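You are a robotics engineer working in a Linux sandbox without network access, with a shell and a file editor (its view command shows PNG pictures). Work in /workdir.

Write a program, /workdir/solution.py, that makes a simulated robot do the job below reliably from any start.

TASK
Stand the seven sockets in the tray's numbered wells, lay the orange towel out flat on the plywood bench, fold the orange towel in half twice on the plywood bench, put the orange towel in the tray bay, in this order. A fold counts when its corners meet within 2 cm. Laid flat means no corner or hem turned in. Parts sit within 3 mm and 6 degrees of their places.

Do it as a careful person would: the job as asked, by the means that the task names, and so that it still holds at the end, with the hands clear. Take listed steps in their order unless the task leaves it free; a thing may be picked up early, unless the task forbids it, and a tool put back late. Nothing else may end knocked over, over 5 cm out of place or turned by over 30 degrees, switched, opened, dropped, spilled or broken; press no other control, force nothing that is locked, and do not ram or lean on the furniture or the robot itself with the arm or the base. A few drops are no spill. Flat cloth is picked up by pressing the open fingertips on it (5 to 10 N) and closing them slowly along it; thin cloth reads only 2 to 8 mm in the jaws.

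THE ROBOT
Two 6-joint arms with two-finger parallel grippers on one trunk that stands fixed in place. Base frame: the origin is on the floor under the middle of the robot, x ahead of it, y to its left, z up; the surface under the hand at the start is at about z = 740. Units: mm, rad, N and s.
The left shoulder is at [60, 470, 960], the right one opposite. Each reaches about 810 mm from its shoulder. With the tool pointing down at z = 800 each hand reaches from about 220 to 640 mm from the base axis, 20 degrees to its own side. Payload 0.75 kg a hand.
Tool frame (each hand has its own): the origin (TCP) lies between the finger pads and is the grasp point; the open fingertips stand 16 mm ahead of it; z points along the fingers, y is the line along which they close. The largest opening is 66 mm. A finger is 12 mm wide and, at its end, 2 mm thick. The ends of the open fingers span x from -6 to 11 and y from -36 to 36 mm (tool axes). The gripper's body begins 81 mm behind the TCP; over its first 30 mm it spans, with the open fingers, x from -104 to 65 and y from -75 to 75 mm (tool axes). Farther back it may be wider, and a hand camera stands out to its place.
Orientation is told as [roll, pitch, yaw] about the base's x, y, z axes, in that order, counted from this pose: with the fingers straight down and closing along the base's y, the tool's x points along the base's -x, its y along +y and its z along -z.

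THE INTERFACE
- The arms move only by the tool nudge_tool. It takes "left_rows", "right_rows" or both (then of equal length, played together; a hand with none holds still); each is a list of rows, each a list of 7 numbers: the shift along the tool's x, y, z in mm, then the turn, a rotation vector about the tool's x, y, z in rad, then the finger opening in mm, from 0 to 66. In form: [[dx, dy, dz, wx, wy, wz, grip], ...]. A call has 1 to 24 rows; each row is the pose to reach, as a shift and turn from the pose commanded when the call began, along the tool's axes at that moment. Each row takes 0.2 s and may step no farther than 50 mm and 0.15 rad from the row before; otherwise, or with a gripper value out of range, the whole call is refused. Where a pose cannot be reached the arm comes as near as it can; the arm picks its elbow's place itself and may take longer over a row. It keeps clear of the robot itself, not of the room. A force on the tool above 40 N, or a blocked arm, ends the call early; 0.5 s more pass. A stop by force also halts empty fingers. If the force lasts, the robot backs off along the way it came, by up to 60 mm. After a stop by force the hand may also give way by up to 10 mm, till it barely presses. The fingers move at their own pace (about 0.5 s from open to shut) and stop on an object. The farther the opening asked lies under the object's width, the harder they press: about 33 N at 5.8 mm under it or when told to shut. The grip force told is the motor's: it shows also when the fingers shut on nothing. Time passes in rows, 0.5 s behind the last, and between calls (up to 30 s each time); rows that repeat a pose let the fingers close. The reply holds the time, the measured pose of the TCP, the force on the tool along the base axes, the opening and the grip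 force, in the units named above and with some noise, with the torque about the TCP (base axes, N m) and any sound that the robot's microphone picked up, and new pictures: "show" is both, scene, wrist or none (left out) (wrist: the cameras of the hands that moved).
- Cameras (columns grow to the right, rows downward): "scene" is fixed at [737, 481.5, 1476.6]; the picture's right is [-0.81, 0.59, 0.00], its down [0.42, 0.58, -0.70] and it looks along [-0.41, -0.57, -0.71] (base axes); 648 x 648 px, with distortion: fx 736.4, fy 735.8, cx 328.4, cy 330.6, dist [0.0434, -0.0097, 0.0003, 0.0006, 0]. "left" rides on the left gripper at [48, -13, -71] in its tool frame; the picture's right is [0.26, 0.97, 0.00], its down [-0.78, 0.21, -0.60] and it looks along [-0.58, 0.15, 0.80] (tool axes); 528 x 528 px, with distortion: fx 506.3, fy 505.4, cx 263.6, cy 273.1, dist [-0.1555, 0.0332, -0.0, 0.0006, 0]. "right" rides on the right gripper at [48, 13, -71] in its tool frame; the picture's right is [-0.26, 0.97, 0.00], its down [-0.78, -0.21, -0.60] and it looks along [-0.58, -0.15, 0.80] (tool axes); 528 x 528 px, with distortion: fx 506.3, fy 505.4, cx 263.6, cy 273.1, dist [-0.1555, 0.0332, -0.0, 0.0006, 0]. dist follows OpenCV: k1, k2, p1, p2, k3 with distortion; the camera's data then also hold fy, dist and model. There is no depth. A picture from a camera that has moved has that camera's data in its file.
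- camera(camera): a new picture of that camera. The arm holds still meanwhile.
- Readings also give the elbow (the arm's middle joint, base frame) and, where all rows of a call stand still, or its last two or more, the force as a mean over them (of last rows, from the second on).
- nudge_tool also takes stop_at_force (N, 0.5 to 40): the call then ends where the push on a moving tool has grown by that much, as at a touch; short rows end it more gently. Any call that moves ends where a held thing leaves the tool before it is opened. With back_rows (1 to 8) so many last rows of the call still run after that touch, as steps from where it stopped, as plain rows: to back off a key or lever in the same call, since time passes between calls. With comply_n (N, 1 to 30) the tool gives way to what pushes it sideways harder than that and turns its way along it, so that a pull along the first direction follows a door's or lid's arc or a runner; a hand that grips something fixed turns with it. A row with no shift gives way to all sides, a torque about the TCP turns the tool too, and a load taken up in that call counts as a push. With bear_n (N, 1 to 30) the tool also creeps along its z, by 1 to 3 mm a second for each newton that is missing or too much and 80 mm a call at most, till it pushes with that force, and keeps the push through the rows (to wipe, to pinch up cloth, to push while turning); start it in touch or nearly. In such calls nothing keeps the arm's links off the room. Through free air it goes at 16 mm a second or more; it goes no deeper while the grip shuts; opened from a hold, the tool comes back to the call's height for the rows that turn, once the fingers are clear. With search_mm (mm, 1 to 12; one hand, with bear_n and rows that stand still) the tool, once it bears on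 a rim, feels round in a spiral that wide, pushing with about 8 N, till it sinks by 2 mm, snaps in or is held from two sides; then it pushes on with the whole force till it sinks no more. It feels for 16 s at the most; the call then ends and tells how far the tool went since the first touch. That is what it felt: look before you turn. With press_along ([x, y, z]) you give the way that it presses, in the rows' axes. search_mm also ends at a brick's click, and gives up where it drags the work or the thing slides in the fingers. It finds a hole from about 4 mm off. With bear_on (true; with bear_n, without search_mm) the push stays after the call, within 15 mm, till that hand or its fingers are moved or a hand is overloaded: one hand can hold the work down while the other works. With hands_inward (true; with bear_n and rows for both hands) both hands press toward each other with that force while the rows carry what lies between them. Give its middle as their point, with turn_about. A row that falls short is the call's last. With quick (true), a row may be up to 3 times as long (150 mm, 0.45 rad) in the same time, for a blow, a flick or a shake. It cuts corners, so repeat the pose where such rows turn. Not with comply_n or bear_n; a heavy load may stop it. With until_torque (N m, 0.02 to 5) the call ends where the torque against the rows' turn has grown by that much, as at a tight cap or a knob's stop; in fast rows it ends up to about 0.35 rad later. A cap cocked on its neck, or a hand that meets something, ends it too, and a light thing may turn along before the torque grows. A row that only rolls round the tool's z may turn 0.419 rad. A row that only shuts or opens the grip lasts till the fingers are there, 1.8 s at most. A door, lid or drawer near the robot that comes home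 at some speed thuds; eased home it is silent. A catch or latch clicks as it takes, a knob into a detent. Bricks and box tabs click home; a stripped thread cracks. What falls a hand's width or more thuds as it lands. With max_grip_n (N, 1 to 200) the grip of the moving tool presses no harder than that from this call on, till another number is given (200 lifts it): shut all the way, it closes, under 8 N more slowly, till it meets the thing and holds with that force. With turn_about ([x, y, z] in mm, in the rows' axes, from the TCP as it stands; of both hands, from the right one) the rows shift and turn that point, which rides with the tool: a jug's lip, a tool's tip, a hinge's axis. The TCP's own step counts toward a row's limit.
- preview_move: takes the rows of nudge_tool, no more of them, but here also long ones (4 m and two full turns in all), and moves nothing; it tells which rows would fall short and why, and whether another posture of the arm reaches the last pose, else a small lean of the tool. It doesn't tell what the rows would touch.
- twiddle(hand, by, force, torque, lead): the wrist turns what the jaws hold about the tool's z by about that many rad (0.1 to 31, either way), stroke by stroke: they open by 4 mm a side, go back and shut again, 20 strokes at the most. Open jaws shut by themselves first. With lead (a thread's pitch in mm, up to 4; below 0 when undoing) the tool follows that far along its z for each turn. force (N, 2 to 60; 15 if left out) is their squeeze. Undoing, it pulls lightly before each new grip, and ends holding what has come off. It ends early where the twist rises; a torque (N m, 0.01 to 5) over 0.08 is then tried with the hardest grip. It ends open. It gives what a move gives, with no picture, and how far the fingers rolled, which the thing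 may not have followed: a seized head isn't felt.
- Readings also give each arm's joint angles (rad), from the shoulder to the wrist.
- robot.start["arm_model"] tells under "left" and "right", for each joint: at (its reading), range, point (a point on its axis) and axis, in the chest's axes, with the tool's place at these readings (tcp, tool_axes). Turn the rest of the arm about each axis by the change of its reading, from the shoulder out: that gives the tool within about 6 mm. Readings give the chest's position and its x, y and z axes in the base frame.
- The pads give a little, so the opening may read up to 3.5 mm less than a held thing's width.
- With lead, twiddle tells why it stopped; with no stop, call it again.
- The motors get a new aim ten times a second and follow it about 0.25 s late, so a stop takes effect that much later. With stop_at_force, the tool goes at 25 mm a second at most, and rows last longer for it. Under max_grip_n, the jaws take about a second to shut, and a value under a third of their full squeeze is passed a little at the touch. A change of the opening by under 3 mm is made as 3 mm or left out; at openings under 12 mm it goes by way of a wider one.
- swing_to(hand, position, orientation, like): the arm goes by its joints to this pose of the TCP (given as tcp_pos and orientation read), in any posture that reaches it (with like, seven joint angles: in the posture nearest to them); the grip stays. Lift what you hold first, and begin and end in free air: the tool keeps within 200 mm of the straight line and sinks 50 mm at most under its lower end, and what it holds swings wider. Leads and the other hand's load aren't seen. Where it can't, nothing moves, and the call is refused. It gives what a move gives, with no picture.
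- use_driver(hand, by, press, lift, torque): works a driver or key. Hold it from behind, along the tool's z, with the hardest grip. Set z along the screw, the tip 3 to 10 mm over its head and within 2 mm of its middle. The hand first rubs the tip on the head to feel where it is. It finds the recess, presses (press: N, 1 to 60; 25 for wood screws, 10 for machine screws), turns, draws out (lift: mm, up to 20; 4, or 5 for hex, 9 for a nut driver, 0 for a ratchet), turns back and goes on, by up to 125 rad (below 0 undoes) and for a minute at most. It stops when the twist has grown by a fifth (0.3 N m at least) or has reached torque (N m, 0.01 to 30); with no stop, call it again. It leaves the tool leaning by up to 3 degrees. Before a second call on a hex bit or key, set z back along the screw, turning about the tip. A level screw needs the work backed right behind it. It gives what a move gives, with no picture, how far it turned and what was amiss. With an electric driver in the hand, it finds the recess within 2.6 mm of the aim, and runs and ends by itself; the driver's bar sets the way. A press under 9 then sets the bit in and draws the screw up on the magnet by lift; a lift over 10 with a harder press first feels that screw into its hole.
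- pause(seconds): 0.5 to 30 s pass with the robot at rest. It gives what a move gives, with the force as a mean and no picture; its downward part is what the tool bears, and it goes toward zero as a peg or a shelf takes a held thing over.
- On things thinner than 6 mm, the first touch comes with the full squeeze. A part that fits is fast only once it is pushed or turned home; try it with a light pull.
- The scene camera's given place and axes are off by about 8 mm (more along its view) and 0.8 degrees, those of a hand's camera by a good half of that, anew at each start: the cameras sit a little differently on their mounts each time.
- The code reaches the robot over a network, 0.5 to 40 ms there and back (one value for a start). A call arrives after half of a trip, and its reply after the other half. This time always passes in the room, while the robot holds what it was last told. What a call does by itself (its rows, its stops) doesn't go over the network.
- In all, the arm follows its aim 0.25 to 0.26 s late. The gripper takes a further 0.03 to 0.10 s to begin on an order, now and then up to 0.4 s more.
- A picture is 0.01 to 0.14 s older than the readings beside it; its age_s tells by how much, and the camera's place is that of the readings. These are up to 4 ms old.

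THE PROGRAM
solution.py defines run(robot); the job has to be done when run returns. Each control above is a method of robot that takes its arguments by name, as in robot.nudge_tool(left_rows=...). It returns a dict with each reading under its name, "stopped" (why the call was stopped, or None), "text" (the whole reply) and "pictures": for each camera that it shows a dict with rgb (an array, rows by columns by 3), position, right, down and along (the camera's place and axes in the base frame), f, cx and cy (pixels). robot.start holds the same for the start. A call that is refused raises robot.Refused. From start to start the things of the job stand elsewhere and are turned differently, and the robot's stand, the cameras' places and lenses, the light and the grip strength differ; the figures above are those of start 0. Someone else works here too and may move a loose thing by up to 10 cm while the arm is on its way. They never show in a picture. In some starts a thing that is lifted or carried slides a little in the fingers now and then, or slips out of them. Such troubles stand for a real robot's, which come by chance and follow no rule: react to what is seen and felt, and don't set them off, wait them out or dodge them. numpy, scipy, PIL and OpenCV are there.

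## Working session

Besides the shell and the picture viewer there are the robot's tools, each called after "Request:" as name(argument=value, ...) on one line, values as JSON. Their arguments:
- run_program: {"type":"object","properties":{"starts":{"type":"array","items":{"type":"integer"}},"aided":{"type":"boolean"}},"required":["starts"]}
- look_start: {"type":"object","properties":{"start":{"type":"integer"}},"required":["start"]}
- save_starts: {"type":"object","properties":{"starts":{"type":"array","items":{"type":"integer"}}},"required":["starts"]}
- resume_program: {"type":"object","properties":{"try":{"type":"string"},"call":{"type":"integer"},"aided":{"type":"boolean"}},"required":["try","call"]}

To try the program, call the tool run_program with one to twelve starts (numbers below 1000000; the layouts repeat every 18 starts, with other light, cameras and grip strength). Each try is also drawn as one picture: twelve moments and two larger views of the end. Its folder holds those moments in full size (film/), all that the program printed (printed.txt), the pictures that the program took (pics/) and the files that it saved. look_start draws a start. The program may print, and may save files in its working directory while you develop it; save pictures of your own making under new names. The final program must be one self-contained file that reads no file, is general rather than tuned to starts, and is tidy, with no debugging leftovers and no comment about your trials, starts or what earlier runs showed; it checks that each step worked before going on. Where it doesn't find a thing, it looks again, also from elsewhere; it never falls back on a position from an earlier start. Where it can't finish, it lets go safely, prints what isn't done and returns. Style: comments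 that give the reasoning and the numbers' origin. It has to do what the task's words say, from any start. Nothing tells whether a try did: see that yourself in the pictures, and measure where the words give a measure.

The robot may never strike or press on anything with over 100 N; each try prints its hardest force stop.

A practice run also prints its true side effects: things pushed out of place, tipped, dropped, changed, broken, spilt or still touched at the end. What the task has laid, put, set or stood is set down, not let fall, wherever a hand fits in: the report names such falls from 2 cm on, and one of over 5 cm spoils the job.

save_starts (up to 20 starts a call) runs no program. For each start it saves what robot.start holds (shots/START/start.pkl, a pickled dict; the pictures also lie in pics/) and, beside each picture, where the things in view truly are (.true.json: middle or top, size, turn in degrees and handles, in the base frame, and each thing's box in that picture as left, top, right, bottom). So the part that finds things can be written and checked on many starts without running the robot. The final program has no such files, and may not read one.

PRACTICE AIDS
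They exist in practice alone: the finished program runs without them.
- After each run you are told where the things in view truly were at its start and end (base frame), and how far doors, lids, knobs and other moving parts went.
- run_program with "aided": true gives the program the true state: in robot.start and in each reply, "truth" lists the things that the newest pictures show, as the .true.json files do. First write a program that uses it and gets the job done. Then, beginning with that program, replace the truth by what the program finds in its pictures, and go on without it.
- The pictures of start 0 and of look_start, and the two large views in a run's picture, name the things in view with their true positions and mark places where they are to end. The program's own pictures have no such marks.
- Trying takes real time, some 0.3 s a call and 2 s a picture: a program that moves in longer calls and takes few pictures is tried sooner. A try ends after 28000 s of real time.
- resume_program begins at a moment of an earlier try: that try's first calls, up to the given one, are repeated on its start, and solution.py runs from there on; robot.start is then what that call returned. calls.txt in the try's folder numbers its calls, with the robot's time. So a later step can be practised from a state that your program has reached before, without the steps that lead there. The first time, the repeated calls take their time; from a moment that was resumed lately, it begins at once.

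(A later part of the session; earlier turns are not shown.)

```bash
cd /workdir && cat src/e_sockets.py
```

```text
# ======================================================================================
# Sockets
# ======================================================================================

# Outer diameter and height of each size, measured in pictures; a well is 1.8 mm wider.
DIAMETER = dict(zip(SIZES, (16.2, 18.8, 21.7, 24.7, 27.5, 31.1, 34.5)))
HEIGHT = dict(zip(SIZES, (37.0, 38.0, 39.0, 40.0, 42.0, 43.0, 45.0)))
DRIVE = {size: 9.5 if size < 17 else 12.7 for size in SIZES}
CHAMFER, WELL_DEPTH = 1.0, 14.2
# Fingertips over the socket's foot. A deep grasp keeps the socket from pivoting on the pads,
# and still brings it to within 4 mm of the well's floor.
GRASP_HEIGHT = 12.0
TRAVEL = BENCH + 70.0       # clears seated sockets (53 mm over the bench) and the heap of cloth
SURE = 0.52                 # edge agreement: sockets reach 0.6 to 0.8, clutter 0.4
FAIR = 0.44                 # the flanks of a fallen socket mirror the bench, so it reaches less


class Socket:
    """A socket's size and pose: the middle of its foot, and axes whose z points to its mouth."""

    def __init__(self, size, foot, axes=np.eye(3), score=0.0):
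        self.size, self.foot, self.axes, self.score = size, np.array(foot, float), axes, score
        self.radius, self.height = DIAMETER[size] / 2, HEIGHT[size]

    @classmethod
    def lying(cls, size, ground, towards):
        """A socket on its side over a point of the ground, with its mouth towards a bearing."""
        axes = turn(towards * UP) @ turn(np.pi / 2 * Y_AXIS)
        return cls(size, ground + DIAMETER[size] / 2 * UP - HEIGHT[size] / 2 * axes[:, 2], axes)

    @property
    def top(self):
        return self.foot + self.height * self.axes[:, 2]

    @property
    def middle(self):
        return (self.foot + self.top) / 2

    @property
    def fallen(self):
        return self.tilt > 0.8

    @property
    def tilt(self):
        return float(np.arccos(np.clip(self.axes[2, 2], -1, 1)))

    def body(self):
        """Points round the foot and the mouth."""
        ring = self.radius * np.array([heading(angle) for angle in np.arange(12) * np.pi / 6]) @ self.axes.T
        return np.vstack([self.foot + ring, self.top + ring])

    def distance(self, points):
        """How far points lie outside the socket."""
        local = (points - self.foot) @ self.axes
        return np.maximum(np.linalg.norm(local[..., :2], axis=-1) - self.radius,
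                          np.abs(local[..., 2] - self.height / 2) - self.height / 2)

    def grasp(self, yaw, lean):
        """The tool's pose, with yaw and lean in the socket's own axes, that centres it on the pads."""
        axes = tool_axes(yaw, lean)
        ahead = np.clip(11 * np.tan(lean) - 1.5, 7 - self.radius, self.radius - 7)
        tip = (GRASP_HEIGHT + 7 * np.sin(abs(lean))) * UP + ahead * heading(yaw)
        return self.foot + self.axes @ (tip - TIP * axes[:, 2]), self.axes @ axes

    def carried(self, old, new):
        """This socket after the hand that holds it has gone from one pose to another."""
        spin = new[1] @ old[1].T
        return Socket(self.size, new[0] + spin @ (self.foot - old[0]), spin @ self.axes, self.score)

    def outline(self, eye):
        """The edges that show from eye, about the middle of the mouth: points and directions."""
        r, h, c = self.radius, self.height, CHAMFER
        sight = self.axes.T @ (eye - self.top)
        angle = np.arange(36) * np.pi / 18
        out, along = np.c_[np.cos(angle), np.sin(angle), 0 * angle], np.c_[-np.sin(angle), np.cos(angle), 0 * angle]
        near = out @ sight > r
        edges = [(r * out - c * UP, along, (out + UP) @ sight > r), (r * out - h * UP, along, near | (sight[2] < -h))]
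        if not -h < sight[2] < 0:       # an end shows: the mouth's hexagon, or the square drive in the foot
            z, flats, width = (0, 6, self.size) if sight[2] > 0 else (-h, 4, DRIVE[self.size])
            flat, slide = np.divmod((np.arange(36) + 0.5) * flats / 36, 1)
            side = np.c_[-np.sin(flat * 2 * np.pi / flats), np.cos(flat * 2 * np.pi / flats), 0 * flat]
            hole = width / 2 * (np.cross(side, UP) + 6 / flats * (slide[:, None] - 0.5) * side)
            edges += [((r - c) * out + z * UP, along, ...), (hole + z * UP, side, ...)]
        if norm(sight[:2]) > 1.5 * r:
            for graze in np.array([-1, 1]) * np.arccos(r / norm(sight[:2])):
                line = r * heading(bearing(sight) + graze) - np.linspace(0.15, 0.95, 9)[:, None] * h * UP
                edges.append((line, np.tile(UP, (9, 1)), ...))
        return tuple(np.vstack([edge[k][edge[2]] for edge in edges]) @ self.axes.T for k in (0, 1))

    def fitted(self, view, shifts, turns=(), blurs=(0.8, 0.55, 0.4, 0.28, 0.25, 0.25), count=300):
        """The pose nearby whose edges run best along those in the picture.

        shifts and turns list the ways in which the pose is unsure, each as long as the doubt.
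        Polished steel mirrors its surroundings, so only the edges' direction counts, not their
        sign. The search draws poses at random and closes in on the best (cross-entropy method),
        in a picture blurred by fewer millimetres in each round.
        """
        random = np.random.default_rng(0)
        ways = np.array([[*shift, 0, 0, 0] for shift in shifts] + [[0, 0, 0, *spin] for spin in turns])
        mean, spread, socket = np.zeros(len(ways) + 1), np.diag([1.0] * len(ways) + [0.6]), self
        for blur in blurs:
            points, along = socket.outline(view.pos)
            draws = random.normal(size=(count, len(mean))) @ spread.T
            draws[0] = 0
            steps = draws[:, :-1] @ ways + np.outer(draws[:, -1], np.r_[0, 0, 0, socket.axes[:, 2]])
            spins = Rotation.from_rotvec(steps[:, 3:]).as_matrix()
            # Only the hole shows a turn about the axis; the silhouette must not turn with it.
            tilts = Rotation.from_rotvec(draws[:, :-1] @ ways[:, 3:]).as_matrix()
            inner = (np.linalg.norm(np.cross(points, socket.axes[:, 2]), axis=1) < self.radius - CHAMFER - 0.01)[None, :, None]
            moved, ahead = (np.where(inner, p @ spins.swapaxes(1, 2), p @ tilts.swapaxes(1, 2))
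                            + socket.top + steps[:, None, :3] for p in (points, points + 0.3 * along))
            pixels = blur * view.focal[0] / norm(self.top - view.pos)
            scores = view.agreement(moved, ahead, 2 ** (np.clip(round(2 * np.log2(pixels)), -1, 6) / 2))
            order = np.argsort(0.002 * ((mean + draws)[:, :-1] ** 2).sum(1) - scores)[:count // 10]
            weights = np.linspace(1, 0.1, len(order)) ** 2
            best = np.average(draws[order], 0, weights)
            spread = np.linalg.cholesky(1.2 * np.cov(draws[order].T, aweights=weights) + 0.04 * spread @ spread.T)
            mean, step = mean + best, np.average(steps[order], 0, weights)
            axes = turn(step[3:]) @ socket.axes
            socket = Socket(self.size, socket.top + step[:3] - self.height * axes[:, 2], axes, scores[order[0]])
        return socket


def spot_standing(view, tray, near, reach):
    """The upright sockets that a picture shows round a point; on the tray only if that point is.

    Rings of each size are tried all over the picture, rectified at the height of the mouths;
    the best places are then fitted with the whole outline of the sizes that come into question.
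    """
    grid, level = Grid(near[:2] - reach, near[:2] + reach, 0.8), tray.ground(near) + HEIGHT[17]
    flat = view.rectified(grid, level)
    edges = flat.edges(1.2) * flat.free
    offset = (np.indices((53, 53)).T - 26) @ [1, 1j] * grid.step
    scores = []
    for size in SIZES:
        rings = sum(np.exp(-((np.abs(offset) - radius) / 0.9) ** 2) for radius in (DIAMETER[size] / 2 - 0.3, 0.53 * size))
        kernel = rings * np.exp(2j * np.angle(offset)) / rings.sum()
        scores.append(sum(cv2.filter2D(part(edges).astype(np.float32), -1, part(kernel)) for part in (np.real, np.imag)))
    found = []
    for index in peaks(np.max(scores, 0) * ((tray.distance(grid.points(level)) > 4) | (tray.distance(near) < 0)), 10, 0.25)[:10]:
        pixel, likely = view.project(at(grid.place(index), level)), np.argmax([score[index] for score in scores])
        guesses = [Socket(size, at(view.hit(pixel, z + HEIGHT[size]), z))
                   for size in SIZES[max(likely - 1, 0):likely + 3] for z in BENCH + np.array([0, TRAY_FLOOR, TRAY_ROW_TOP])]
        fits = [guess.fitted(view, np.diag([1, 1, 0.5]), count=200) for guess in guesses if tray.ground(guess.foot) == guess.foot[2]]
        found += sorted((fit for fit in fits if fit.score > SURE), key=lambda fit: -fit.score)[:1]
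    return found


def fit_lying(view, tray, size, middle, towards):
    """A socket lying about along a bearing, fitted with its mouth at the one end and at the other."""
    guesses = (Socket.lying(size, at(middle, tray.ground(middle)), towards + k * np.pi) for k in (0, 1))
    return [guess.fitted(view, np.diag([2.5, 2.5, 0.5]), [0.08 * UP], (1.2, 0.8, 0.55, 0.4, 0.28, 0.25), 200) for guess in guesses]


def spot_lying(view, tray, near, reach, sizes):
    """The fallen sockets of these sizes round a point: patches of grey steel on the warm wood."""
    grid = Grid(near[:2] - reach, near[:2] + reach, 1.0)
    points, (red, _, blue) = grid.points(BENCH + 14), cv2.split(cv2.GaussianBlur(view.rgb.astype(np.float32), (0, 0), 1.0) + 8)
    warmth, seen = view.resample(points, np.log(red / blue))
    seen &= tray.local(points)[..., 0] > -255
    labels, count = ndimage.label(ndimage.binary_opening(seen & (warmth < 0.55 * np.median(warmth[seen])), iterations=3))
    found = []
    for label in range(1, count + 1):
        patch = points[labels == label]
        middle, sides, angle = cv2.minAreaRect(patch[:, :2].astype(np.float32))
        likely = sorted((size for size in sizes if 0.5 < len(patch) / (DIAMETER[size] * HEIGHT[size]) < 1.6),
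                        key=lambda size: abs(DIAMETER[size] - min(sides)))
        fits = [fit for size in likely[:3] for k in (0, 1) if 28 < sides[k] < 62
                for fit in fit_lying(view, tray, size, at(middle, BENCH), np.radians(angle + 90 * k))]
        dbg("   patch", np.round(middle), np.round(sides), [(f.size, round(float(f.score), 2)) for f in fits]) if fits else None  #DBG
        found += sorted((fit for fit in fits if fit.score > FAIR), key=lambda fit: -fit.score)[:1]
    return found


class SocketWork(Cell):
    """Finds the sockets and stands each in its well."""

    def __init__(self, robot):
        super().__init__(robot)
        self.loose = []         # sockets known to be outside their wells
        self.seated = set()     # sizes seen standing in their wells
        self.cloth = []         # points of the bench seen covered by the towel
        self.mirages = []       # places that turned out to hold no socket that can be taken

    def in_well(self, size):
        return Socket(size, self.tray.well(size) - WELL_DEPTH * UP)

    def obstacles(self, without=None):
        return [s for s in self.loose if s is not without] + [self.in_well(size) for size in self.seated]

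    def missing(self):
        return sorted(set(SIZES) - {socket.size for socket in self.obstacles()})

    # ---- finding ----

    def remember(self, sockets):
        """Note sightings; of two of one size or at one place, the surer stands."""
        for socket in sockets:
            refuted = sum(norm(socket.middle - place) < 10 for place in self.mirages)
            rivals = [s for s in self.loose if s.size == socket.size or norm(s.middle - socket.middle) < 15]
            if (socket.size not in self.seated and refuted < 1 + 2 * (socket.score > 0.62)
                    and all(norm(self.in_well(size).middle - socket.middle) > 15 for size in self.seated)
                    and all((not socket.fallen, socket.score) > (not s.fallen, s.score) for s in rivals)):
                self.loose = [s for s in self.loose if s not in rivals] + [socket]

    def shows_seated(self, view, size):
        """True if the picture shows the socket standing on the floor of its well, 14 mm under the rim."""
        wanted = self.in_well(size)
        seen = wanted.fitted(view, np.diag([1.5, 1.5, 2]), 0.03 * np.eye(3)[:2])
        dbg("check", size, seen.score, seen.top - wanted.top, np.degrees(seen.tilt))  #DBG
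        return seen.score > SURE and norm(seen.top - wanted.top) < 6

    def review_wells(self):
        """Look along the row: find the tray anew, and see which sockets stand in their wells."""
        known, self.seated = self.seated, set()
        for y in (-60, 60, -120, 120):
            arm = self.look_down(self.tray.place(WELL_X, y, 40), 300)
            if arm:
                view = self.look(arm)
                fitted, _, agree = snap_to_tray(view, self.tray, 120, known)
                moved = tray_as_seen(self.tray, view, fitted, self.tray.well(17))
                dbg("review", agree, moved.well(17) - self.tray.well(17))  #DBG
                if agree > 60 and norm(moved.well(17) - self.tray.well(17)) > 6:
                    self.tray = moved
                self.seated |= {size for size in set(SIZES) - self.seated if self.shows_seated(view, size)}
            if y > 0 and self.seated >= known:
                return

    def survey(self, first=None):
        """Look down on the bench, place after place, until all loose sockets are found."""
        strip = [self.tray.place(-170, y, 30) for y in (130, -30, -190, -350)]
        wider = [self.tray.place(x, y, 30) for x, y in ((-190, 270), (-200, 50), (-200, -110), (-20, 70), (-20, -70), (-60, -260),
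                                                        (-150, -480), (-30, 230), (80, -260), (60, -450))]
        self.loose, self.cloth, views = [], [], []
        for target in ([] if first is None else [at(first, BENCH + 30)]) + strip + wider:
            arm = self.look_down(target, 330)
            if arm:
                views.append((self.look(arm), target))
                view = views[-1][0]
                self.remember(spot_standing(view, self.tray, target, 190))
                places = Grid(target - 190, target + 190, 6).points(BENCH + 10)
                orange, seen = view.resample(places, view.orange(self.tray))
                self.cloth += list(places[seen & (orange > 0.5)])
            # Edges tell a fallen socket's size poorly, so those are sought once the others are known.
            for view, place in views if len(views) >= len(strip) or len(self.missing()) == 1 else ():
                for socket in self.obstacles():
                    view.hide(socket.body(), 3)
                self.remember(spot_lying(view, self.tray, place, 190, self.missing()))
            dbg("survey", target, [(s.size, s.foot[:2].round(1), round(s.score, 2), int(s.fallen)) for s in self.loose])  #DBG
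            if not self.missing():
                return

    def find_mouth(self, socket):
        """A fallen socket as seen from beyond its ends, or None if it is no longer there."""
        line, lead, fits = bearing(socket.axes[:, 2]), 0.0, []
        for towards in sorted((line, line + np.pi), key=lambda angle: -np.cos(angle)):
            arm = self.look_down(socket.middle, 260, unit(heading(towards) - UP))
            if arm and abs(lead) < 0.06:
                view = self.look(arm)
                seen = fit_lying(view, self.tray, socket.size, socket.middle, line)
                dbg("mouth", socket.size, [round(float(f.score), 2) for f in seen], unit(view.pos - socket.middle) @ heading(line))  #DBG
                if max(fit.score for fit in seen) > FAIR:
                    lead, fits = lead + seen[0].score - seen[1].score, seen
            if abs(lead) > 0.06:
                break
        return fits[int(lead < 0)] if fits else None

    def close_look(self, arm, socket):
        """The socket as seen from just behind the grasp, or None if it is no longer there."""
        view = self.look(arm)
        if socket.fallen:
            seen = [socket.fitted(view, np.diag([2, 2, 0.5]), [0.04 * UP], (1.2, 0.8, 0.55, 0.4, 0.28))]
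        else:
            seen = spot_standing(view, self.tray, socket.foot, 45)
        return max((s for s in seen if norm(s.foot - socket.foot) < 12 and s.score > FAIR), key=lambda s: s.score, default=None)

    # ---- planning ----

    def best_grasp(self, arm, socket, lean, spare, others):
        """Cost and pose of the roomiest grasp with this lean; a fallen socket leaves one yaw only."""
        best = (np.inf, None)
        for yaw in [bearing(socket.axes.T @ UP * -lean)] if socket.fallen else np.arange(48) * np.pi / 24:
            pos, axes = socket.grasp(yaw, lean)
            if arm.reaches(pos, axes) and arm.reaches(pos + 70 * UP, axes, 10):
                cost = 0.5 * abs(arm.angles(pos, axes)[5])
                if cost < best[0]:
                    room = self.clearance((pos, axes), 2 * socket.radius + spare, others, self.cloth)
                    best = min(best, (cost + 0.12 * max(8 - room, 0) ** 2, (pos, axes)), key=lambda option: option[0])
        return best

    def plan(self, socket, goal):
        """The cheapest way to make socket into goal: cost, arm, and the tool's pose at both.

        The hand's body clears the bench up to a lean of 0.85 rad, just enough to right a fallen
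        socket: it is taken leaning from its mouth's side, and stood up leaning the other way.
        """
        others, best = self.obstacles(socket), (np.inf, None, None, None)
        leans = np.arange(0, 0.61, 0.1)
        if socket.fallen:
            leans = np.outer((1.57, 1.35, 1.1) if goal.fallen else (0.82,), (1, -1)).ravel()
        for lean in leans:
            for arm in self.arms:
                cost = 8 * (abs(lean) - leans[0]) ** 2
                start = self.best_grasp(arm, socket, lean, 14, others) if cost < best[0] else (np.inf, None)
                if cost + start[0] < best[0]:
                    end = self.best_grasp(arm, goal, lean, 10, others)
                    best = min(best, (cost + start[0] + end[0], arm, start[1], end[1]), key=lambda option: option[0])
        return best

    def free_places(self, socket):
        """Places on the bench with room for the socket, those between the arms first."""
        places = [self.tray.place(x, y - self.tray.pos[1], 0) for y in sorted(range(-250, 251, 25), key=abs) for x in (-190, -215, -160)]
        return [place for place in places if self.tray.distance(place) > 40
                and all(s.distance(place + 10 * UP) > 42 for s in self.obstacles(socket))
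                and np.linalg.norm(np.reshape(self.cloth, (-1, 3)) - place, axis=1).min(initial=99) > 35]

    def stopover(self, socket):
        """A pose on the free bench that the socket can be given, and from which it can go on."""
        places = self.free_places(socket)
        steps = [(Socket(socket.size, place), self.in_well(socket.size)) for place in places]
        if socket.fallen:
            steps += [(Socket.lying(socket.size, place, k * np.pi / 4), Socket(socket.size, place)) for place in places for k in range(8)]
        loose, self.loose = self.loose, [s for s in self.loose if s is not socket]
        goal = next((goal for limit in (4, 6) for goal, then in steps
                     if self.plan(socket, goal)[0] < limit and self.plan(goal, then)[0] < limit), None)
        self.loose = loose
        return goal

    def next_step(self, socket):
        """The socket's next pose, and plan's way to it."""
        goal = self.in_well(socket.size)
        way = (np.inf, None, None, None) if socket.fallen else self.plan(socket, goal)
        stop = self.stopover(socket) if way[0] > 6 else None
        return (stop, self.plan(socket, stop)) if stop else (goal, way)

    # ---- handling ----

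    def pick(self, arm, socket, pose):
        """Grasp the socket. Returns it if the fingers' gap fits its size (the pads give by 3.5 mm)."""
        miss = self.creep(arm, pose, pose[1][:, 2], (42, 22, 8, 0), grip=2 * socket.radius + 14)
        for _ in range(2):
            if norm(miss) > 2.5:
                miss = self.creep(arm, pose, UP, (0,))
        dbg("pick miss", miss)  #DBG
        if norm(miss) < 5:
            self.set_grip(arm, 0, rows=2)
            size = min(SIZES, key=lambda size: abs(DIAMETER[size] - 0.6 - arm.gap)) if socket.fallen else socket.size
            if -4.0 < arm.gap - DIAMETER[size] < 0.8:
                return Socket(size, socket.foot, socket.axes)
        self.let_go(arm, 2 * socket.radius + 14)
        return None

    def let_go(self, arm, opening):
        """Open the fingers and draw them back along their length."""
        self.set_grip(arm, opening, rows=2)
        pos, axes = arm.goal
        self.move(arm, (pos + axes[:, 2] * 70 / axes[2, 2], axes), step=18)

    def look_in_hand(self, arm, expected):
        """Measure how the socket sits in the fingers. Returns it, or None, and the picture."""
        view, (x, y, z) = self.look(arm), arm.pose[1].T
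        bare = view.placed(view.pos, view.axes)
        bare.free = np.ones_like(view.free)
        held = expected.fitted(bare, [2 * x, 1.5 * y, 2 * z], [0.03 * x, 0.06 * y])
        if held.score < 0.6:        # it has slid or pivoted on the pads
            guesses = [Socket(held.size, arm.tip + turn(pivot * y) @ (expected.foot - arm.tip) + slide * z, turn(pivot * y) @ expected.axes)
                       for slide in (-4, 0, 5, 10, 15) for pivot in (-0.4, -0.2, 0, 0.2, 0.4)]
            held = max((guess.fitted(bare, [3 * x, 1.5 * y, 3 * z], [0.03 * x, 0.1 * y], (1.2, 0.8, 0.55, 0.4, 0.28), 200)
                        for guess in guesses), key=lambda fit: fit.score)
        held = held.fitted(bare, [0.5 * x, 0.4 * y, 0.5 * z], [0.012 * x, 0.02 * y], (0.28, 0.25, 0.2, 0.2))
        dbg("in hand", held.score, "foot", arm.pose[1].T @ (held.foot - arm.tip), "change", arm.pose[1].T @ (held.foot - expected.foot), np.degrees(held.tilt))  #DBG
        return held if held.score > SURE else None, view

    def follow_tray(self, view, hidden):
        """Correct the tray's place by a close picture, if that shows enough of its edges."""
        for socket in hidden:
            view.hide(socket.body(), 4)
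        fitted, _, agree = fit_to_tray(view, self.tray, (14, 9, 6, 4, 3), [0.002, 0.002, 0.012, 3, 3, 0.5])
        dbg("tray", agree)  #DBG
        if agree >= 14:
            self.tray = tray_as_seen(self.tray, view, fitted, self.tray.well(hidden[0].size))

    def sink(self, arm, held, axes):
        """Feel the held socket into its well with the tool turned to axes; True once it is in.

        Every move leaves the wrist about a millimetre off, which is all the play there is. So
        the foot is kept pressed on the rim by some 3 N (the arm yields 1 mm to a newton) and
        steered by the readings, in a widening spiral, until it sinks. Harder, it would pivot
        between the pads or drag the tray.
        """
        well, (pos, now) = self.tray.well(held.size), arm.pose
        hold = now.T @ (held.foot - pos)
        enough = min(WELL_DEPTH, (axes @ (TIP * UP - hold))[2] - 5.5 * abs(axes[2, 0])) - 3
        self.creep(arm, (well + 2 * UP - axes @ hold, axes), -UP, (32, 18, 8, 3, 0))
        lag, push, last = (arm.goal[0] - arm.pose[0])[2], 3.0, -np.inf
        for step in range(18):
            pos, now = arm.pose
            miss = well - pos - now @ hold
            dbg("   sink", step, miss)  #DBG
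            if miss[2] > enough:
                return True
            if miss[2] > 2:     # inside: the wall steers, and only its friction has to be overcome
                push, steer = push + 1.5 if miss[2] < last + 1 else 3.5, 0.3 * miss
            else:
                push, steer = 3.0, 0.8 * (miss + 0.16 * max(step - 5, 0) * heading(2.0 * step))
            if push > 9:
                break
            last = miss[2]
            self.play({arm: [(at(arm.goal[0] + steer, pos[2] + lag - push), arm.goal[1])]})
        return False

    def seat(self, arm, held, pose):
        """Bring the held socket over its well and stand it there. Returns it if it is still held."""
        axes = pose[1]
        for _ in range(5):
            hold = arm.pose[1].T @ (held.foot - arm.pose[0])
            # Looking from behind the grasp shows the well's rim beside the socket's foot.
            over = self.tray.well(held.size) - axes @ hold + axes[:, 2] * (TRAVEL - 3 - BENCH - TRAY_ROW_TOP) / axes[2, 2]
            before = arm.pose
            self.move(arm, (at(arm.goal[0], max(arm.goal[0][2], over[2] + 8)), arm.goal[1]), (over + 8 * UP, axes), (over, axes), step=30)
            if arm.gap < held.radius:
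                return None
            held = held.carried(before, arm.pose)
            seen, view = self.look_in_hand(arm, held)
            if seen is None:
                break
            self.follow_tray(view, [seen] + self.obstacles())
            before = arm.pose
            axes = turn(np.cross(seen.axes[:, 2], UP)) @ before[1]
            if self.sink(arm, seen, axes):
                return self.let_go(arm, 2 * held.radius + 10)
            held = seen.carried(before, arm.pose)
        return held

    def set_down(self, arm, held, goal, pose):
        """Put the held socket on the bench. False if it is lost on the way."""
        before = arm.pose
        over = pose[0] + (TRAVEL - BENCH) * UP
        self.move(arm, (at(arm.goal[0], max(arm.goal[0][2], over[2])), arm.goal[1]), (over, pose[1]), step=30)
        if arm.gap < held.radius:
            return False
        held = self.look_in_hand(arm, held.carried(before, arm.pose))[0] or held.carried(before, arm.pose)
        axes = turn(np.cross(held.axes[:, 2], goal.axes[:, 2])) @ arm.pose[1]
        miss = self.creep(arm, (goal.foot - axes @ arm.pose[1].T @ (held.foot - arm.pose[0]), axes), -UP, (30, 12, 3, -2))
        dbg("set down", miss, arm.force)  #DBG
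        self.let_go(arm, 2 * held.radius + 14)
        self.loose.append(goal)
        return True

    def put_back(self, arm, held):
        """Stand a socket that will not go into its well on the nearest free place."""
        for place in sorted(self.free_places(held), key=lambda place: norm(place - held.foot)):
            for spin in (0, 0.5, -0.5, 1, -1):
                goal = Socket(held.size, place, turn(spin * UP) @ turn(np.cross(held.axes[:, 2], UP)) @ held.axes)
                pose = (place + goal.axes @ held.axes.T @ (arm.pose[0] - held.foot), goal.axes @ held.axes.T @ arm.pose[1])
                if arm.reaches(*pose) and self.clearance(pose, 2 * held.radius + 14, self.obstacles()) > 3:
                    return self.set_down(arm, held, goal, pose)
        raise Stuck("there is no room to put a socket down")

    def transfer(self, socket):
        """Take one socket a step nearer to its well. False if things are not as believed."""
        self.loose.remove(socket)
        seen = self.find_mouth(socket) if socket.fallen else socket
        for _ in range(3):
            goal, (_, arm, start, end) = self.next_step(seen) if seen else (None, [None] * 4)
            if arm is None:
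                self.mirages.append(socket.middle)
                return False
            socket = seen
            dbg("TRANSFER", socket.size, socket.foot, socket.axes[:, 2], "to", goal.foot, goal.axes[:, 2], arm.name)  #DBG
            self.park(self.other(arm))
            self.travel(arm, (start[0] + start[1][:, 2] * 62 / start[1][2, 2], start[1]), grip=OPEN)
            seen = self.close_look(arm, socket)
            dbg("close", seen and (seen.size, seen.foot - socket.foot, seen.score))  #DBG
            if seen and seen.size == socket.size and norm(seen.foot - socket.foot) < 4:
                break
        else:
            return False
        held = self.pick(arm, seen, (start[0] + at(seen.middle - socket.middle, 0), start[1]))
        if held is None:
            return False
        if self.tray.distance(goal.foot) > 0:
            goal = Socket.lying(held.size, at(goal.middle, BENCH), bearing(goal.axes[:, 2])) if goal.fallen else Socket(held.size, goal.foot)
            return self.set_down(arm, held, goal, end)
        held = self.seat(arm, held, end)
        if held and arm.gap > held.radius:
            self.put_back(arm, held)
        elif arm.grip > 0:
            self.set_grip(arm, OPEN)
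            self.seated |= {size for size in [seen.size] if self.shows_seated(self.look(arm), size)}
        return seen.size in self.seated

    def stand_sockets(self):
        self.survey()
        for _ in range(4 * len(SIZES)):
            # The roomiest first: each one gone makes room for the rest. Fallen ones need the most.
            socket = min(self.loose, default=None, key=lambda s: 1e3 if s.fallen else min(self.plan(s, self.in_well(s.size))[0], 1e4))
            if socket is None or not self.transfer(socket):
                self.review_wells()
                if len(self.seated) == len(SIZES):
                    return
                self.survey(socket and socket.middle)
                if socket is None and not self.loose:
                    break
        raise Stuck(f"sockets not in their wells: {sorted(set(SIZES) - self.seated)}")
```

```bash
cd /workdir && cat src/f_towel.py
```

```text
# ======================================================================================
# The towel
# ======================================================================================

LONG, SHORT, THICK = 434.0, 290.0, 4.0      # the towel, measured in pictures
DIAGONAL = float(np.hypot(LONG, SHORT))
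# Fingertips tend to slide over flat cloth. Set down on either side of a corner, this far from
# its point, they push its hems up instead.
INSET, STRADDLE = 21.0, 64.0
SPAN = 410.0        # between the hands when a long hem is just taut
# Where the left hand lays its corner, from the bench's edge and from the tray's side: this it
# reaches wherever the tray stands, clear of the tray and of the robot's stand.
NEAR, SIDE = 58.0, 44.0
END_PINCH = {2: (0.19, 42.0), 4: (0.34, 46.0)}      # by layers: the hand's roll and opening
ROUNDS = 24         # a job without mishap takes seven


class Tip:
    """A point of the towel's outline that may be a corner."""

    def __init__(self, point, inward, score):
        self.point, self.inward, self.score = point, inward, score

    @property
    def hold(self):
        return self.point + INSET * self.inward


class Shape:
    """The towel's outline on the bench, as points 1 mm apart, counter-clockwise."""

    def __init__(self, grid, mask):
        contour = max(cv2.findContours(mask.astype(np.uint8), cv2.RETR_EXTERNAL, cv2.CHAIN_APPROX_NONE)[0], key=len)
        ring = ndimage.gaussian_filter1d(grid.place(contour[:, 0, ::-1]), 1.2, axis=0, mode="wrap")
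        self.area = cv2.contourArea(ring.astype(np.float32), True)
        ring, self.area = ring[::int(np.sign(self.area)) or 1], abs(self.area)
        run = np.r_[0, np.cumsum(np.linalg.norm(np.diff(ring, axis=0), axis=1))]
        steps = np.arange(run[-1])
        self.ring = np.c_[np.interp(steps, run, ring[:, 0]), np.interp(steps, run, ring[:, 1]), np.full(len(steps), BENCH)]
        self.middle = at(grid.place(np.argwhere(mask).mean(0)), BENCH)

    def straight(self, index, way):
        """The outline leaving a point: a point on it, its direction and how far it runs straight."""
        line = None
        for length in (20, 26, 34, 44, 58, 75, 100):
            points = self.ring[(index + way * np.arange(4, length)) % len(self.ring)]
            mean = points.mean(0)
            along = np.linalg.svd(points - mean, full_matrices=False)[2][0]
            if line and np.abs(np.cross(points - mean, along)[:, 2]).max() > 1.3:
                break
            line = mean, along * np.sign(along @ (points[-1] - points[0])), length
        return line

    def tips(self):
        """The outline's points, scored by how like a corner they are.

        Two hems meet sharply, square or (where the corner is creased) narrower, and run on
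        straight; where folds make a point, it is blunt or its sides bend.
        """
        back, ahead = (np.roll(self.ring, k, 0) - self.ring for k in (16, -16))
        bend = np.arctan2(np.cross(ahead, back)[:, 2], (ahead * back).sum(1)) % (2 * np.pi)
        found = []
        for index in np.flatnonzero((bend == ndimage.minimum_filter1d(bend, 25, mode="wrap")) & (bend < 2.3)):
            (p, a, run_a), (q, b, run_b) = self.straight(index, 1), self.straight(index, -1)
            angle = np.arccos(np.clip(a @ b, -1, 1))
            meet = p + a * np.cross(q - p, b)[2] / (np.cross(a, b)[2] + 1e-9)
            blunt = norm(meet - self.ring[index]) * np.tan(angle / 2)
            square = np.exp(-((angle - np.pi / 2) / (0.22 if angle > np.pi / 2 else 0.75)) ** 2)
            score = square * np.sqrt(min(run_a, 60) * min(run_b, 60)) / 60 / (1 + (blunt / 4) ** 2)
            found.append(Tip(self.ring[index], unit(a + b), max(score, 0.02)))
            found[-1].features = (angle, blunt, run_a, run_b)  #DBG
        return sorted(found, key=lambda tip: -tip.score)

    def box(self):
        """Corners of the smallest rectangle round it: near left, near right, far right, far left."""
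        corners = cv2.boxPoints(cv2.minAreaRect(self.ring[:, :2].astype(np.float32)))
        corners = np.c_[corners, np.full(4, BENCH)]
        return corners[np.argsort([(bearing(c - corners.mean(0)) - np.pi / 2) % (2 * np.pi) for c in corners])]

    def corners(self):
        """The outline's points that reach farthest into the corners of its box."""
        box = self.box()
        outward = [unit(unit(c - box[k - 1]) + unit(c - box[(k + 1) % 4])) for k, c in enumerate(box)]
        return [Tip(self.ring[(self.ring @ out).argmax()], -out, 1.0) for out in outward]

    def fits(self, length, width, short, over, bent=22):
        """True if this is a rectangle with straight sides, none too short or too long by so much."""
        corners = np.array([tip.point for tip in self.corners()])
        sides = np.linalg.norm(corners - np.roll(corners, -1, 0), axis=1)
        sides = np.roll(sides, int(sides[0] < sides[1])) - [length, width, length, width]
        rim = np.linspace(corners, np.roll(corners, -1, 0), 16).reshape(-1, 1, 3)
        bow = np.linalg.norm(rim - self.ring, axis=2).min(1).max()
        dbg("fits", length, width, sides, bow, self.area / length / width) if abs(self.area / length / width - 1) < 0.2 else None  #DBG
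        return -short < sides.min() and sides.max() < over and bow < bent and self.area > 0.95 * length * width


class TowelWork(Cell):
    """Spreads the towel, folds it and lays it in the bay."""

    def __init__(self, robot):
        super().__init__(robot)
        self.let_go_at = []     # where the hands last let go of the towel, and how sure that it was a corner
        self.shakes = 0         # how often in a row it was shaken out by a hem
        self.random = np.random.default_rng(0)

    def spot(self, x, y, z=0.0):
        """A point of the free bench right of the tray: x from the bench's edge, y from the tray's side."""
        return self.tray.place(-250 + x, -TRAY_HALF[1] - y, z)

    def in_wells(self):
        return [Socket(size, self.tray.well(size) - WELL_DEPTH * UP) for size in SIZES]

    # ---- finding ----

    def scan(self, near=None):
        """Look down on the towel until its whole outline has been seen."""
        grid = Grid(self.spot(-90, 700), self.spot(560, -330), 1.0)
        points, cover = grid.points(BENCH + THICK), np.full(grid.shape, np.inf)
        searches = [self.spot(x, y) for x, y in ((170, 230), (330, 120), (330, 400), (100, 480), (200, -150))]
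        target, mask, tried = searches.pop(0) if near is None else near, None, []
        for _ in range(8):
            arm = self.look_down(target, 450) or self.look_down(target, 330)
            tried.append(target)
            if arm:
                view = self.look(arm)
                orange, seen = view.resample(points, view.orange(self.tray))
                cover = np.where(seen, np.minimum(cover, orange), cover)    # folds hide bench, never the reverse
            labels, count = ndimage.label(ndimage.binary_closing(np.isfinite(cover) & (cover > 0.3), iterations=3))
            sizes = np.bincount(labels.ravel())[1:]
            if not count or sizes.max() < 2000:
                if not searches:
                    break
                target = searches.pop(0)
                continue
            mask = ndimage.binary_fill_holes(labels == 1 + sizes.argmax())
            unseen = points[ndimage.binary_dilation(mask, iterations=3) & ~mask & np.isinf(cover)]
            if len(unseen) < 12:
                break
            # Aim a little beyond the unseen stretch that lies farthest from all aims so far.
            edge = unseen[np.min([np.linalg.norm(unseen - aim, axis=1) for aim in tried], 0).argmax()]
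            target = unseen[np.linalg.norm(unseen - edge, axis=1) < 250].mean(0)
        if mask is None:
            raise Stuck("the towel is not to be seen")
        shape = Shape(grid, mask)
        dbg_scan(self, grid, mask, shape)  #DBG
        return shape

    # ---- handling ----

    def pinch_pose(self, arm, point, along, goal=None, turned=0.0, opening=STRADDLE):
        """The best pose for a pinch whose ridge runs about along this direction, or None.

        The wrist must be left room to turn the cloth by an angle on its way to goal.
        """
        best, out = (np.inf, None), arm.outward(point)
        swing = 0.0 if goal is None else turned - wrap(arm.outward(goal) - out)
        for off in (0, -0.25, 0.25, -0.5, 0.5) if (point - self.spot(0, 0)) @ heading(self.tray.yaw) > 6 else ():
            towards = out + wrap(bearing(along) + off - out, np.pi)
            for yaw in (towards, towards + np.pi):
                spin = max(abs(wrap(yaw - out)), abs(wrap(yaw - out) + swing))
                pose = arm.holding_pose(point + THICK * UP, yaw, towards, most=0.7) if spin < 2.75 else None
                if pose and self.clearance((pose[0] + 3 * UP, pose[1]), opening, self.in_wells()) > 3:
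                    cost = 2 * abs(off) + 0.2 * spin + norm(lean_and_yaw(pose[1])[0])
                    best = min(best, (cost, pose), key=lambda option: option[0])
        return best[1]

    def pinch(self, arm, pose, opening=STRADDLE, force=5.0, follow=np.zeros(3)):
        """Press the fingertips on the cloth and close them slowly. True if cloth is in the jaws.

        The hand moves by follow for each millimetre that a finger closes.
        """
        self.park(*[other for other in self.arms if other is not arm and other.grip > 0])
        self.travel(arm, (pose[0] + 45 * UP, pose[1]), grip=opening)
        miss = self.creep(arm, (pose[0] + 3 * UP, pose[1]), -UP, (20, 8, 0))
        press = dict(bear_n=force, press_along=[float(k) for k in arm.command[1].T @ -UP])
        if force > 5:
            self.set_grip(arm, opening, 6, **press)
            dbg('pressed', arm.tip, 'outer z', arm.tip[2] - BENCH - arm.gap / 2 * abs(arm.pose[1][2, 1]), arm.force)  #DBG
        for _ in range(3):      # cloth that slides off a pad is taken for a loss, and halts the fingers
            grips = np.r_[[arm.gap] * 5, np.linspace(arm.gap - 4, 0, 12), 0, 0]
            (pos, axes), closed = arm.goal, (arm.gap - np.maximum(grips, 8)).clip(0) / 2
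            if not self.play({arm: [(pos + k * follow, axes) for k in closed]}, {arm: grips}, **press):
                break
        dbg("pinch", arm.name, "miss", miss, "tip", arm.tip, "lean", norm(lean_and_yaw(pose[1])[0]), "force", arm.force, "GAP", arm.gap)  #DBG
        return arm.gap > 1.0

    def end_pose(self, arm, end, way, layers):
        """The pose with one fingertip on the bench before a folded end and the other on its layers.

        way points into the cloth. The hand is rolled by the layers' thickness. None if out of reach.
        """
        out, (roll, opening) = arm.outward(end), END_PINCH[layers]
        yaw = out + wrap(bearing(way) + np.pi / 2 - out, np.pi)
        for pitch in np.arange(0, 0.31, 0.03):
            axes = turn(roll * np.cross(way, UP)) @ tool_axes(yaw, pitch)
            across = axes[:, 1] * np.sign(axes[:, 1] @ way)
            pos = end - 8 * way + opening / 2 * across - TIP * axes[:, 2]
            if arm.reaches(pos, axes) and self.clearance((pos + 3 * UP, axes), opening, self.in_wells()) > 3:
                return pos, axes
        return None

    def pinch_end(self, arm, pose, way, layers):
        """Push a folded end up against the finger that stays on it. True if all layers are in the jaws."""
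        self.pinch(arm, pose, END_PINCH[layers][1], 10.0, way - abs(pose[1][2, 1]) * UP)
        return arm.gap > 2.0 * layers

    def sweep(self, routes, speed=150.0, **options):
        """Lead the fingertips through lists of (point, yaw), the arms in step, at this many mm/s."""
        routes = {arm: [(arm.goal[0] + TIP * arm.goal[1][:, 2], lean_and_yaw(arm.goal[1])[1])] + list(route)
                  for arm, route in routes.items()}
        paths = {arm: [] for arm in routes}
        for leg in range(len(next(iter(routes.values()))) - 1):
            count = max(int(np.ceil(norm(route[leg + 1][0] - route[leg][0]) / (0.2 * speed) + 1e-6)) for route in routes.values())
            for arm, route in routes.items():
                (a, _), (b, _) = route[leg:leg + 2]
                yaw_a, yaw_b = (arm.outward(p) + wrap(yaw - arm.outward(p)) for p, yaw in route[leg:leg + 2])
                for k in np.arange(1, count + 1) / count:
                    paths[arm].append(self.carrying_pose(arm, a + k * (b - a), yaw_a + k * (yaw_b - yaw_a)))
        return self.play({arm: path + path[-1:] for arm, path in paths.items()}, **options)

    @staticmethod
    def carrying_pose(arm, tip, yaw):
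        """The most upright pose for the fingertips at a point, or as near to it as they come."""
        out = arm.outward(tip)
        towards = out + np.pi * (norm((tip - arm.shoulder)[:2]) < 300)
        for short in range(0, 400, 5):
            pose = arm.holding_pose(tip - short * heading(out), yaw, towards, most=1.7, slack=10)
            if pose:
                return pose
        raise Stuck(f"the {arm.name} hand does not reach {tip.round()}")

    def release(self, *arms, opening=30.0):
        self.play({arm: [arm.goal] * 4 for arm in arms}, {arm: np.linspace(8, opening, 4) for arm in arms})
        self.play({arm: arm.glide(arm.goal, (arm.goal[0] + 70 * UP, arm.goal[1]), 20) for arm in arms})

    def give_up_hold(self):
        """After a miss or a slip: lower what still hangs in a hand onto the free bench, and let go."""
        for arm in self.arms:
            if arm.grip == 0 and arm.gap > 1.0 and arm.tip[2] > BENCH + 40:
                self.park(self.other(arm)) if self.other(arm).gap <= 1.0 else None
                yaw = lean_and_yaw(arm.goal[1])[1]
                self.sweep({arm: [(at(self.spot(230, 200), arm.tip[2]), yaw), (self.spot(80, 90, 40), yaw)]})
        for arm in self.arms:
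            if arm.grip < OPEN:
                self.release(arm)

    def trail_pose(self, tip):
        """The right hand's pinch for trail (or None), the line's two ends and the turn on the way."""
        start, end = self.spot(320, 410), self.spot(55, 15)
        turned = wrap(bearing(start - end) - bearing(tip.inward))
        return self.pinch_pose(self.right, tip.hold, tip.inward, end, turned), start, end, turned

    def trail(self, tip):
        """Hang the towel from a tip and lay it out in a line that ends where the left hand reaches.

        What hangs lowest, and so trails last, is always a corner.
        """
        arm, (pose, start, end, turned) = self.right, self.trail_pose(tip)
        if not self.pinch(arm, pose):
            return self.give_up_hold()
        yaw = lean_and_yaw(pose[1])[1]
        route = [(at(tip.hold, BENCH + 160), yaw), ((tip.hold + start) / 2 + 400 * UP, yaw + turned / 2), (start + 540 * UP, yaw + turned / 2)]
        route += [(start + k * (end - start) + z * UP, yaw + turned * (1 + k) / 2) for k, z in ((0, 490), (0.25, 400), (0.7, 170), (1, 10))]
        if self.sweep({arm: route}):
            return self.give_up_hold()
        self.let_go_at = [(arm.tip, tip.score)]
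        self.release(arm)

    def abreast(self, yaws, *stages, **options):
        """Lead both hands through stages of (x, height, distance between them), side by side."""
        return self.sweep({arm: [(self.spot(x, SIDE + span * (arm is self.right), z), yaws[arm]) for x, z, span in stages]
                           for arm in self.arms}, **options)

    def lift_by_two(self, poses):
        """Pinch with both hands and raise them a little. True if both hold the towel."""
        return (all(self.pinch(arm, poses[arm]) for arm in self.arms)
                and not self.sweep({arm: [(at(arm.tip, BENCH + 90), lean_and_yaw(arm.goal[1])[1])] for arm in self.arms})
                and min(arm.gap for arm in self.arms) > 1.0)

    def shake_out(self, tips, poses, yaws):
        """Lift the towel by two tips, draw it taut between them and lay it down towards the robot."""
        left, right = self.arms
        if not self.lift_by_two(poses) or self.abreast(yaws, (150, 350, norm(left.tip - right.tip) - 15)):
            return self.give_up_hold()
        span = DIAGONAL - 2 * INSET if norm(tips[0].point - tips[1].point) > LONG + 20 else SPAN
        self.shakes = self.shakes + 1 if span == SPAN else 0
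        dbg_snap(self, "hang")  #DBG
        far = next(x for x in range(270, 150, -5)
                   if left.holding_pose(self.spot(x, SIDE, 260), yaws[left], left.outward(self.spot(x, SIDE)), most=1.7, slack=10))
        # The left hand does not reach as far as the towel is wide, so the towel is swung forwards:
        # two rows are half its period, and it touches down at the top of the swing.
        swing = [(far - 65, 305), (far, 305), (far, 255), (far - 15, 205)]
        if (self.abreast(yaws, (far - 130, 305, span)) or self.wait(1.0)
                or self.abreast(yaws, *[(x, z, span) for x, z in swing], speed=700, quick=True)):
            return self.give_up_hold()
        tell(self, f'swung {far}')  #DBG
        if self.abreast(yaws, (NEAR + 40, 45, span), (NEAR, 10, span)):
            return self.give_up_hold()
        dbg_snap(self, "laid")  #DBG
        self.let_go_at = [(arm.tip, 1.0 if span > SPAN else tip.score) for arm, tip in zip(self.arms, tips)]
        self.release(left, right)

    # ---- spreading ----

    def pair_poses(self, a, b):
        """Each hand's pinch of two tips and its yaw for laying them down; None if out of reach."""
        line, poses, yaws = bearing(b.point - a.point), {}, {}
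        for arm, tip, inward in ((self.left, a, line), (self.right, b, line + np.pi)):
            # With the line between the hands along the bench's edge, the cloth leaves each hand half forward.
            turned = wrap(-np.pi / 2 - line) + wrap(inward + arm.side * np.pi / 4 - bearing(tip.inward))
            poses[arm] = self.pinch_pose(arm, tip.hold, tip.inward, self.spot(NEAR, 230 - 195 * arm.side), turned)
            if poses[arm] is None:
                return None
            yaws[arm] = lean_and_yaw(poses[arm][1])[1] + turned
        return poses, yaws

    def best_pair(self, tips):
        """The two tips that promise most, with their pinches; None if no pair is worth a try."""
        options = []
        for a in tips:
            for b in tips:
                span = norm(a.point - b.point)
                if span > SHORT + 10 and (a.point - b.point)[1] > 0.3 * span:
                    # A long hem is the aim. Only opposite corners lie farther apart; laid down
                    # from those, the towel shows all four.
                    if span > LONG + 20:
                        options.append((0.1 + 0.02 * (a.score + b.score) + 1e-4 * span, a, b))
                    else:
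                        options.append((np.interp(span, (SHORT + 10, LONG - 30), (0.4, 1)) * a.score * b.score, a, b))
        for worth, a, b in sorted(options, key=lambda option: -option[0]):
            plan = worth > 0.06 and self.pair_poses(a, b)
            if plan:
                dbg("PAIR", worth, a.point, b.point)  #DBG
                return ((a, b), *plan)
        return None

    def spread(self, shape):
        """Take the towel a step nearer to lying flat.

        Shaking it out once more mends a small flaw; a large one comes back until the towel is hung anew.
        """
        tips = shape.tips()
        if self.shakes < 1 + (shape.area > 0.93 * LONG * SHORT):
            for point, score in self.let_go_at:     # a corner stays creased from the pinch
                for tip in sorted(tips, key=lambda tip: norm(tip.hold - point))[:1]:
                    tip.score = max(tip.score, 0.9 * score) if norm(tip.hold - point) < 30 else tip.score
            pair = self.best_pair(tips)
            if pair:
                return self.shake_out(*pair)
        self.shakes, tips = 0, [tip for tip in tips if self.trail_pose(tip)[0]]
        if not tips:
            return self.upset(shape)
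        # Chance has a say, so that a pinch that fails is not tried for ever.
        return self.trail(max(tips, key=lambda tip: (0.15 + tip.score) * norm(tip.point - shape.middle) ** 2 * self.random.uniform(0.6, 1)))

    def upset(self, shape):
        """Lift the towel by its top layer alone, so that any folds fall open, and lay it on the free bench."""
        inward = [unit(shape.middle - point) for point in shape.ring[::40]]
        places = [(shape.middle, heading(k * np.pi / 4)) for k in range(4)]
        places += [(point + 45 * way, way) for point, way in zip(shape.ring[::40], inward)]
        self.random.shuffle(places)
        self.shakes, self.let_go_at = 0, []
        for point, along in places:
            for arm in self.arms[::-1]:
                # The layers' height is not known: the fingers feel their way down from above them.
                pose = self.pinch_pose(arm, at(point, BENCH + 30), along, opening=44.0)
                if pose and self.clearance((pose[0] - 18 * UP, pose[1]), 44.0, self.in_wells()) > 3:
                    if self.pinch(arm, pose, 44.0, 7.0):
                        self.sweep({arm: [(at(point, BENCH + 470), lean_and_yaw(pose[1])[1])]})
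                    return self.give_up_hold()
        raise Stuck("the towel lies out of reach")

    # ---- folding ----

    def corner_in(self, view, guess, inward):
        """The square corner near guess, with hems along the tray's sides, that fits a picture best.

        The hems tell where it is even when its point is hidden.
        """
        signs = np.sign([inward @ heading(self.tray.yaw), inward @ heading(self.tray.yaw + np.pi / 2)])
        steps = np.arange(-50.0, 71)
        points = (guess + steps[:, None, None] * signs[0] * heading(self.tray.yaw)
                  + steps[:, None] * signs[1] * heading(self.tray.yaw + np.pi / 2))
        orange, seen = view.resample(points, view.orange(self.tray))
        votes = np.where(orange > 0.3, 1.0, -1.0) * seen
        inside = votes[::-1, ::-1].cumsum(0).cumsum(1)[::-1, ::-1]
        return points[np.unravel_index((inside - 3 * (np.abs(steps[:, None]) + np.abs(steps))).argmax(), inside.shape)]

    def steer(self, goals, yaws):
        """Bring fingertips to points, allowing for the lag that their last move left.

        What two hands lag towards each other is the pull of the hem, and is left alone.
        """
        lags = {arm: arm.goal[0] - arm.pose[0] for arm in goals}
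        sideways = np.mean([lag[1] for lag in lags.values()])
        return self.sweep({arm: [(goals[arm] + [lag[0], sideways, lag[2]], yaws[arm])] for arm, lag in lags.items()}, 80)

    def fold_across(self, shape):
        """Halve the flat towel's width.

        Corners pinched from above cannot be turned over, so it is the other half that turns: the
        towel is hung from its near corners, laid down forwards, and the held half is drawn back.
        """
        poses, yaws = self.pair_poses(*shape.corners()[:2])
        if not self.lift_by_two(poses):
            return self.give_up_hold()
        ahead, leftward = heading(self.tray.yaw), heading(self.tray.yaw + np.pi / 2)
        # Lowered behind the bench's edge and drawn over it, the free hem cannot tuck under.
        for stages in (((30, 150), (-25, 300)), ((-25, 200),), ((60, 190), (172, 165)), ((172, 115), (127, 100))):
            if self.abreast(yaws, *[(x, z, SPAN) for x, z in stages]):
                return self.give_up_hold()
            self.wait(0.7)      # lets the swing die down
        tell(self, 'f1 drawn')  #DBG
        corners = {arm: self.spot(42, SIDE + SPAN / 2 - arm.side * LONG / 2, THICK) for arm in self.arms}
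        for short, height in ((55, 38), (38, 22), (12, 11)):
            # The inner layer has the shorter way round the second fold, so it is set back a little.
            middle = np.mean(list(corners.values()), 0) + 3 * leftward
            if self.steer({arm: corner + short * ahead + height * UP + ((middle - corner) @ leftward + arm.side * SPAN / 2) * leftward
                           for arm, corner in corners.items()}, yaws):
                return self.give_up_hold()
            if height > 20:
                corners = {arm: self.corner_in(self.look(arm), corners[arm], ahead - arm.side * leftward) for arm in self.arms}
                dbg('corners', spots(self, np.array(list(corners.values()))))  #DBG
        tell(self, 'f1 over')  #DBG
        self.release(*self.arms)
        tell(self, 'f1 released')  #DBG

    def fold_along(self, shape):
        """Lay the right end of the folded strip on its left end.

        It is carried low: hanging high from one point, its sides would curl into a tube.
        """
        arm, (a, b, c, d) = self.right, (tip.point for tip in shape.corners())
        way = unit(a - b)
        across = np.cross(way, UP)
        pose = self.end_pose(arm, b + P['hold'] * unit(c - b), way, 2)
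        if pose is None or not self.pinch_end(arm, pose, way, 2):
            return self.give_up_hold()
        tell(self, 'f2 pinched')  #DBG
        # The pinch gathers 6 mm of the end, and leaves its corners some 24 mm ahead of the fingers.
        hold, yaw = at(arm.tip, BENCH), lean_and_yaw(pose[1])[1]
        goal = a + ((hold - b) @ across - 6) * across - 24 * way
        dbg('f2 goal', spots(self, np.array([a, b, c, d, hold, goal])))  #DBG
        route = [(hold + 25 * way + 55 * UP, yaw), (hold + 55 * way + 70 * UP, yaw), (goal - 35 * way + 70 * UP, yaw)]
        if self.sweep({arm: route}) or any(self.steer({arm: goal - k * way + z * UP}, {arm: yaw}) for k, z in ((10, 40), (0, 18))):
            return self.give_up_hold()
        tell(self, 'f2 over')  #DBG
        self.release(arm)
        tell(self, 'f2 released')  #DBG

    def stow(self, shape):
        """Carry the folded towel into the bay by its open end, which keeps the layers together.

        Where the left hand does not reach that end, the right one takes it and turns it about.
        """
        a, b, c, d = (tip.point for tip in shape.corners())
        way = unit(b + c - a - d)
        goals = {arm: self.tray.place(BAY_X, 82 * arm.side, TRAY_FLOOR) for arm in self.arms}
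        plans = ((arm, self.end_pose(arm, a + part * (d - a), way, 4)) for part in (0.45, 0.4, 0.35, 0.3) for arm in self.arms
                 if arm.holding_pose(goals[arm], 0, arm.outward(goals[arm]), most=0.5))
        arm, pose = next((plan for plan in plans if plan[1]), (None, None))
        if pose is None or not self.pinch_end(arm, pose, way, 4):
            return self.give_up_hold()
        tell(self, 'st pinched')  #DBG
        hold, yaw, trailing = at(arm.tip, BENCH), lean_and_yaw(pose[1])[1], heading(self.tray.yaw - arm.side * np.pi / 2)
        route = [(hold + 30 * way + 90 * UP, yaw), (hold + 60 * way + 275 * UP, yaw)]
        yaw += bearing(trailing) - bearing(way)
        route += [(goals[arm] + 172 * trailing + 265 * UP, yaw)]
        # The fold touches down near the bay's end, and the hand comes down on an arc round it.
        arc = [(goals[arm] + k * trailing + z * UP, yaw) for k, z in ((172, 205), (145, 180), (85, 160), (35, 115), (8, 55))]
        if self.sweep({arm: route}) or self.sweep({arm: arc}, 100) or self.steer({arm: goals[arm] + 14 * UP}, {arm: yaw}):
            return self.give_up_hold()
        tell(self, 'st over')  #DBG
        self.release(arm, opening=40.0)
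        tell(self, 'st released')  #DBG

    def handle_towel(self):
        """Spread, fold and stow the towel, going by its outline after each step.

        A step that missed is tried again; one that spoilt the folds sends the work back to spreading.
        """
        steps = (self.spread, self.fold_across, self.fold_along, self.stow)
        stage, repeats = 0, 0
        for _ in range(ROUNDS):
            shape = self.scan((self.spot(170, 230), self.spot(120, 240), self.spot(120, 140), self.tray.pos)[stage])
            in_bay = (np.abs(self.tray.local(shape.ring) - [BAY_X, 0, 0])[:, :2] < BAY_HALF + 4).all()
            packet = shape.fits(LONG / 2, SHORT / 2, *((45, 30) if in_bay else (25, 30)), 32)
            flat = shape.fits(LONG, SHORT, 16, 12) and self.pair_poses(*shape.corners()[:2])
            shown = (True, flat, shape.fits(LONG, SHORT / 2, 22, 22, 28), packet, packet and in_bay)
            before, stage = stage, max(k for k in (0, 1, stage, stage + 1) if shown[k])
            repeats = repeats + 1 if stage == before > 0 else 0
            dbg("STAGE", before, stage, repeats)  #DBG
            closeups(self, shape, before, stage)  #DBG
            if stage == len(steps):
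                return shape
            if (stage < before and shape.area < 0.6 * LONG * SHORT) or repeats > 2:
                stage = 0
                self.upset(shape)
            else:
                steps[stage](shape)
        raise Stuck("the towel is not " + ("laid flat", "folded", "folded twice", "in the bay")[stage])
```

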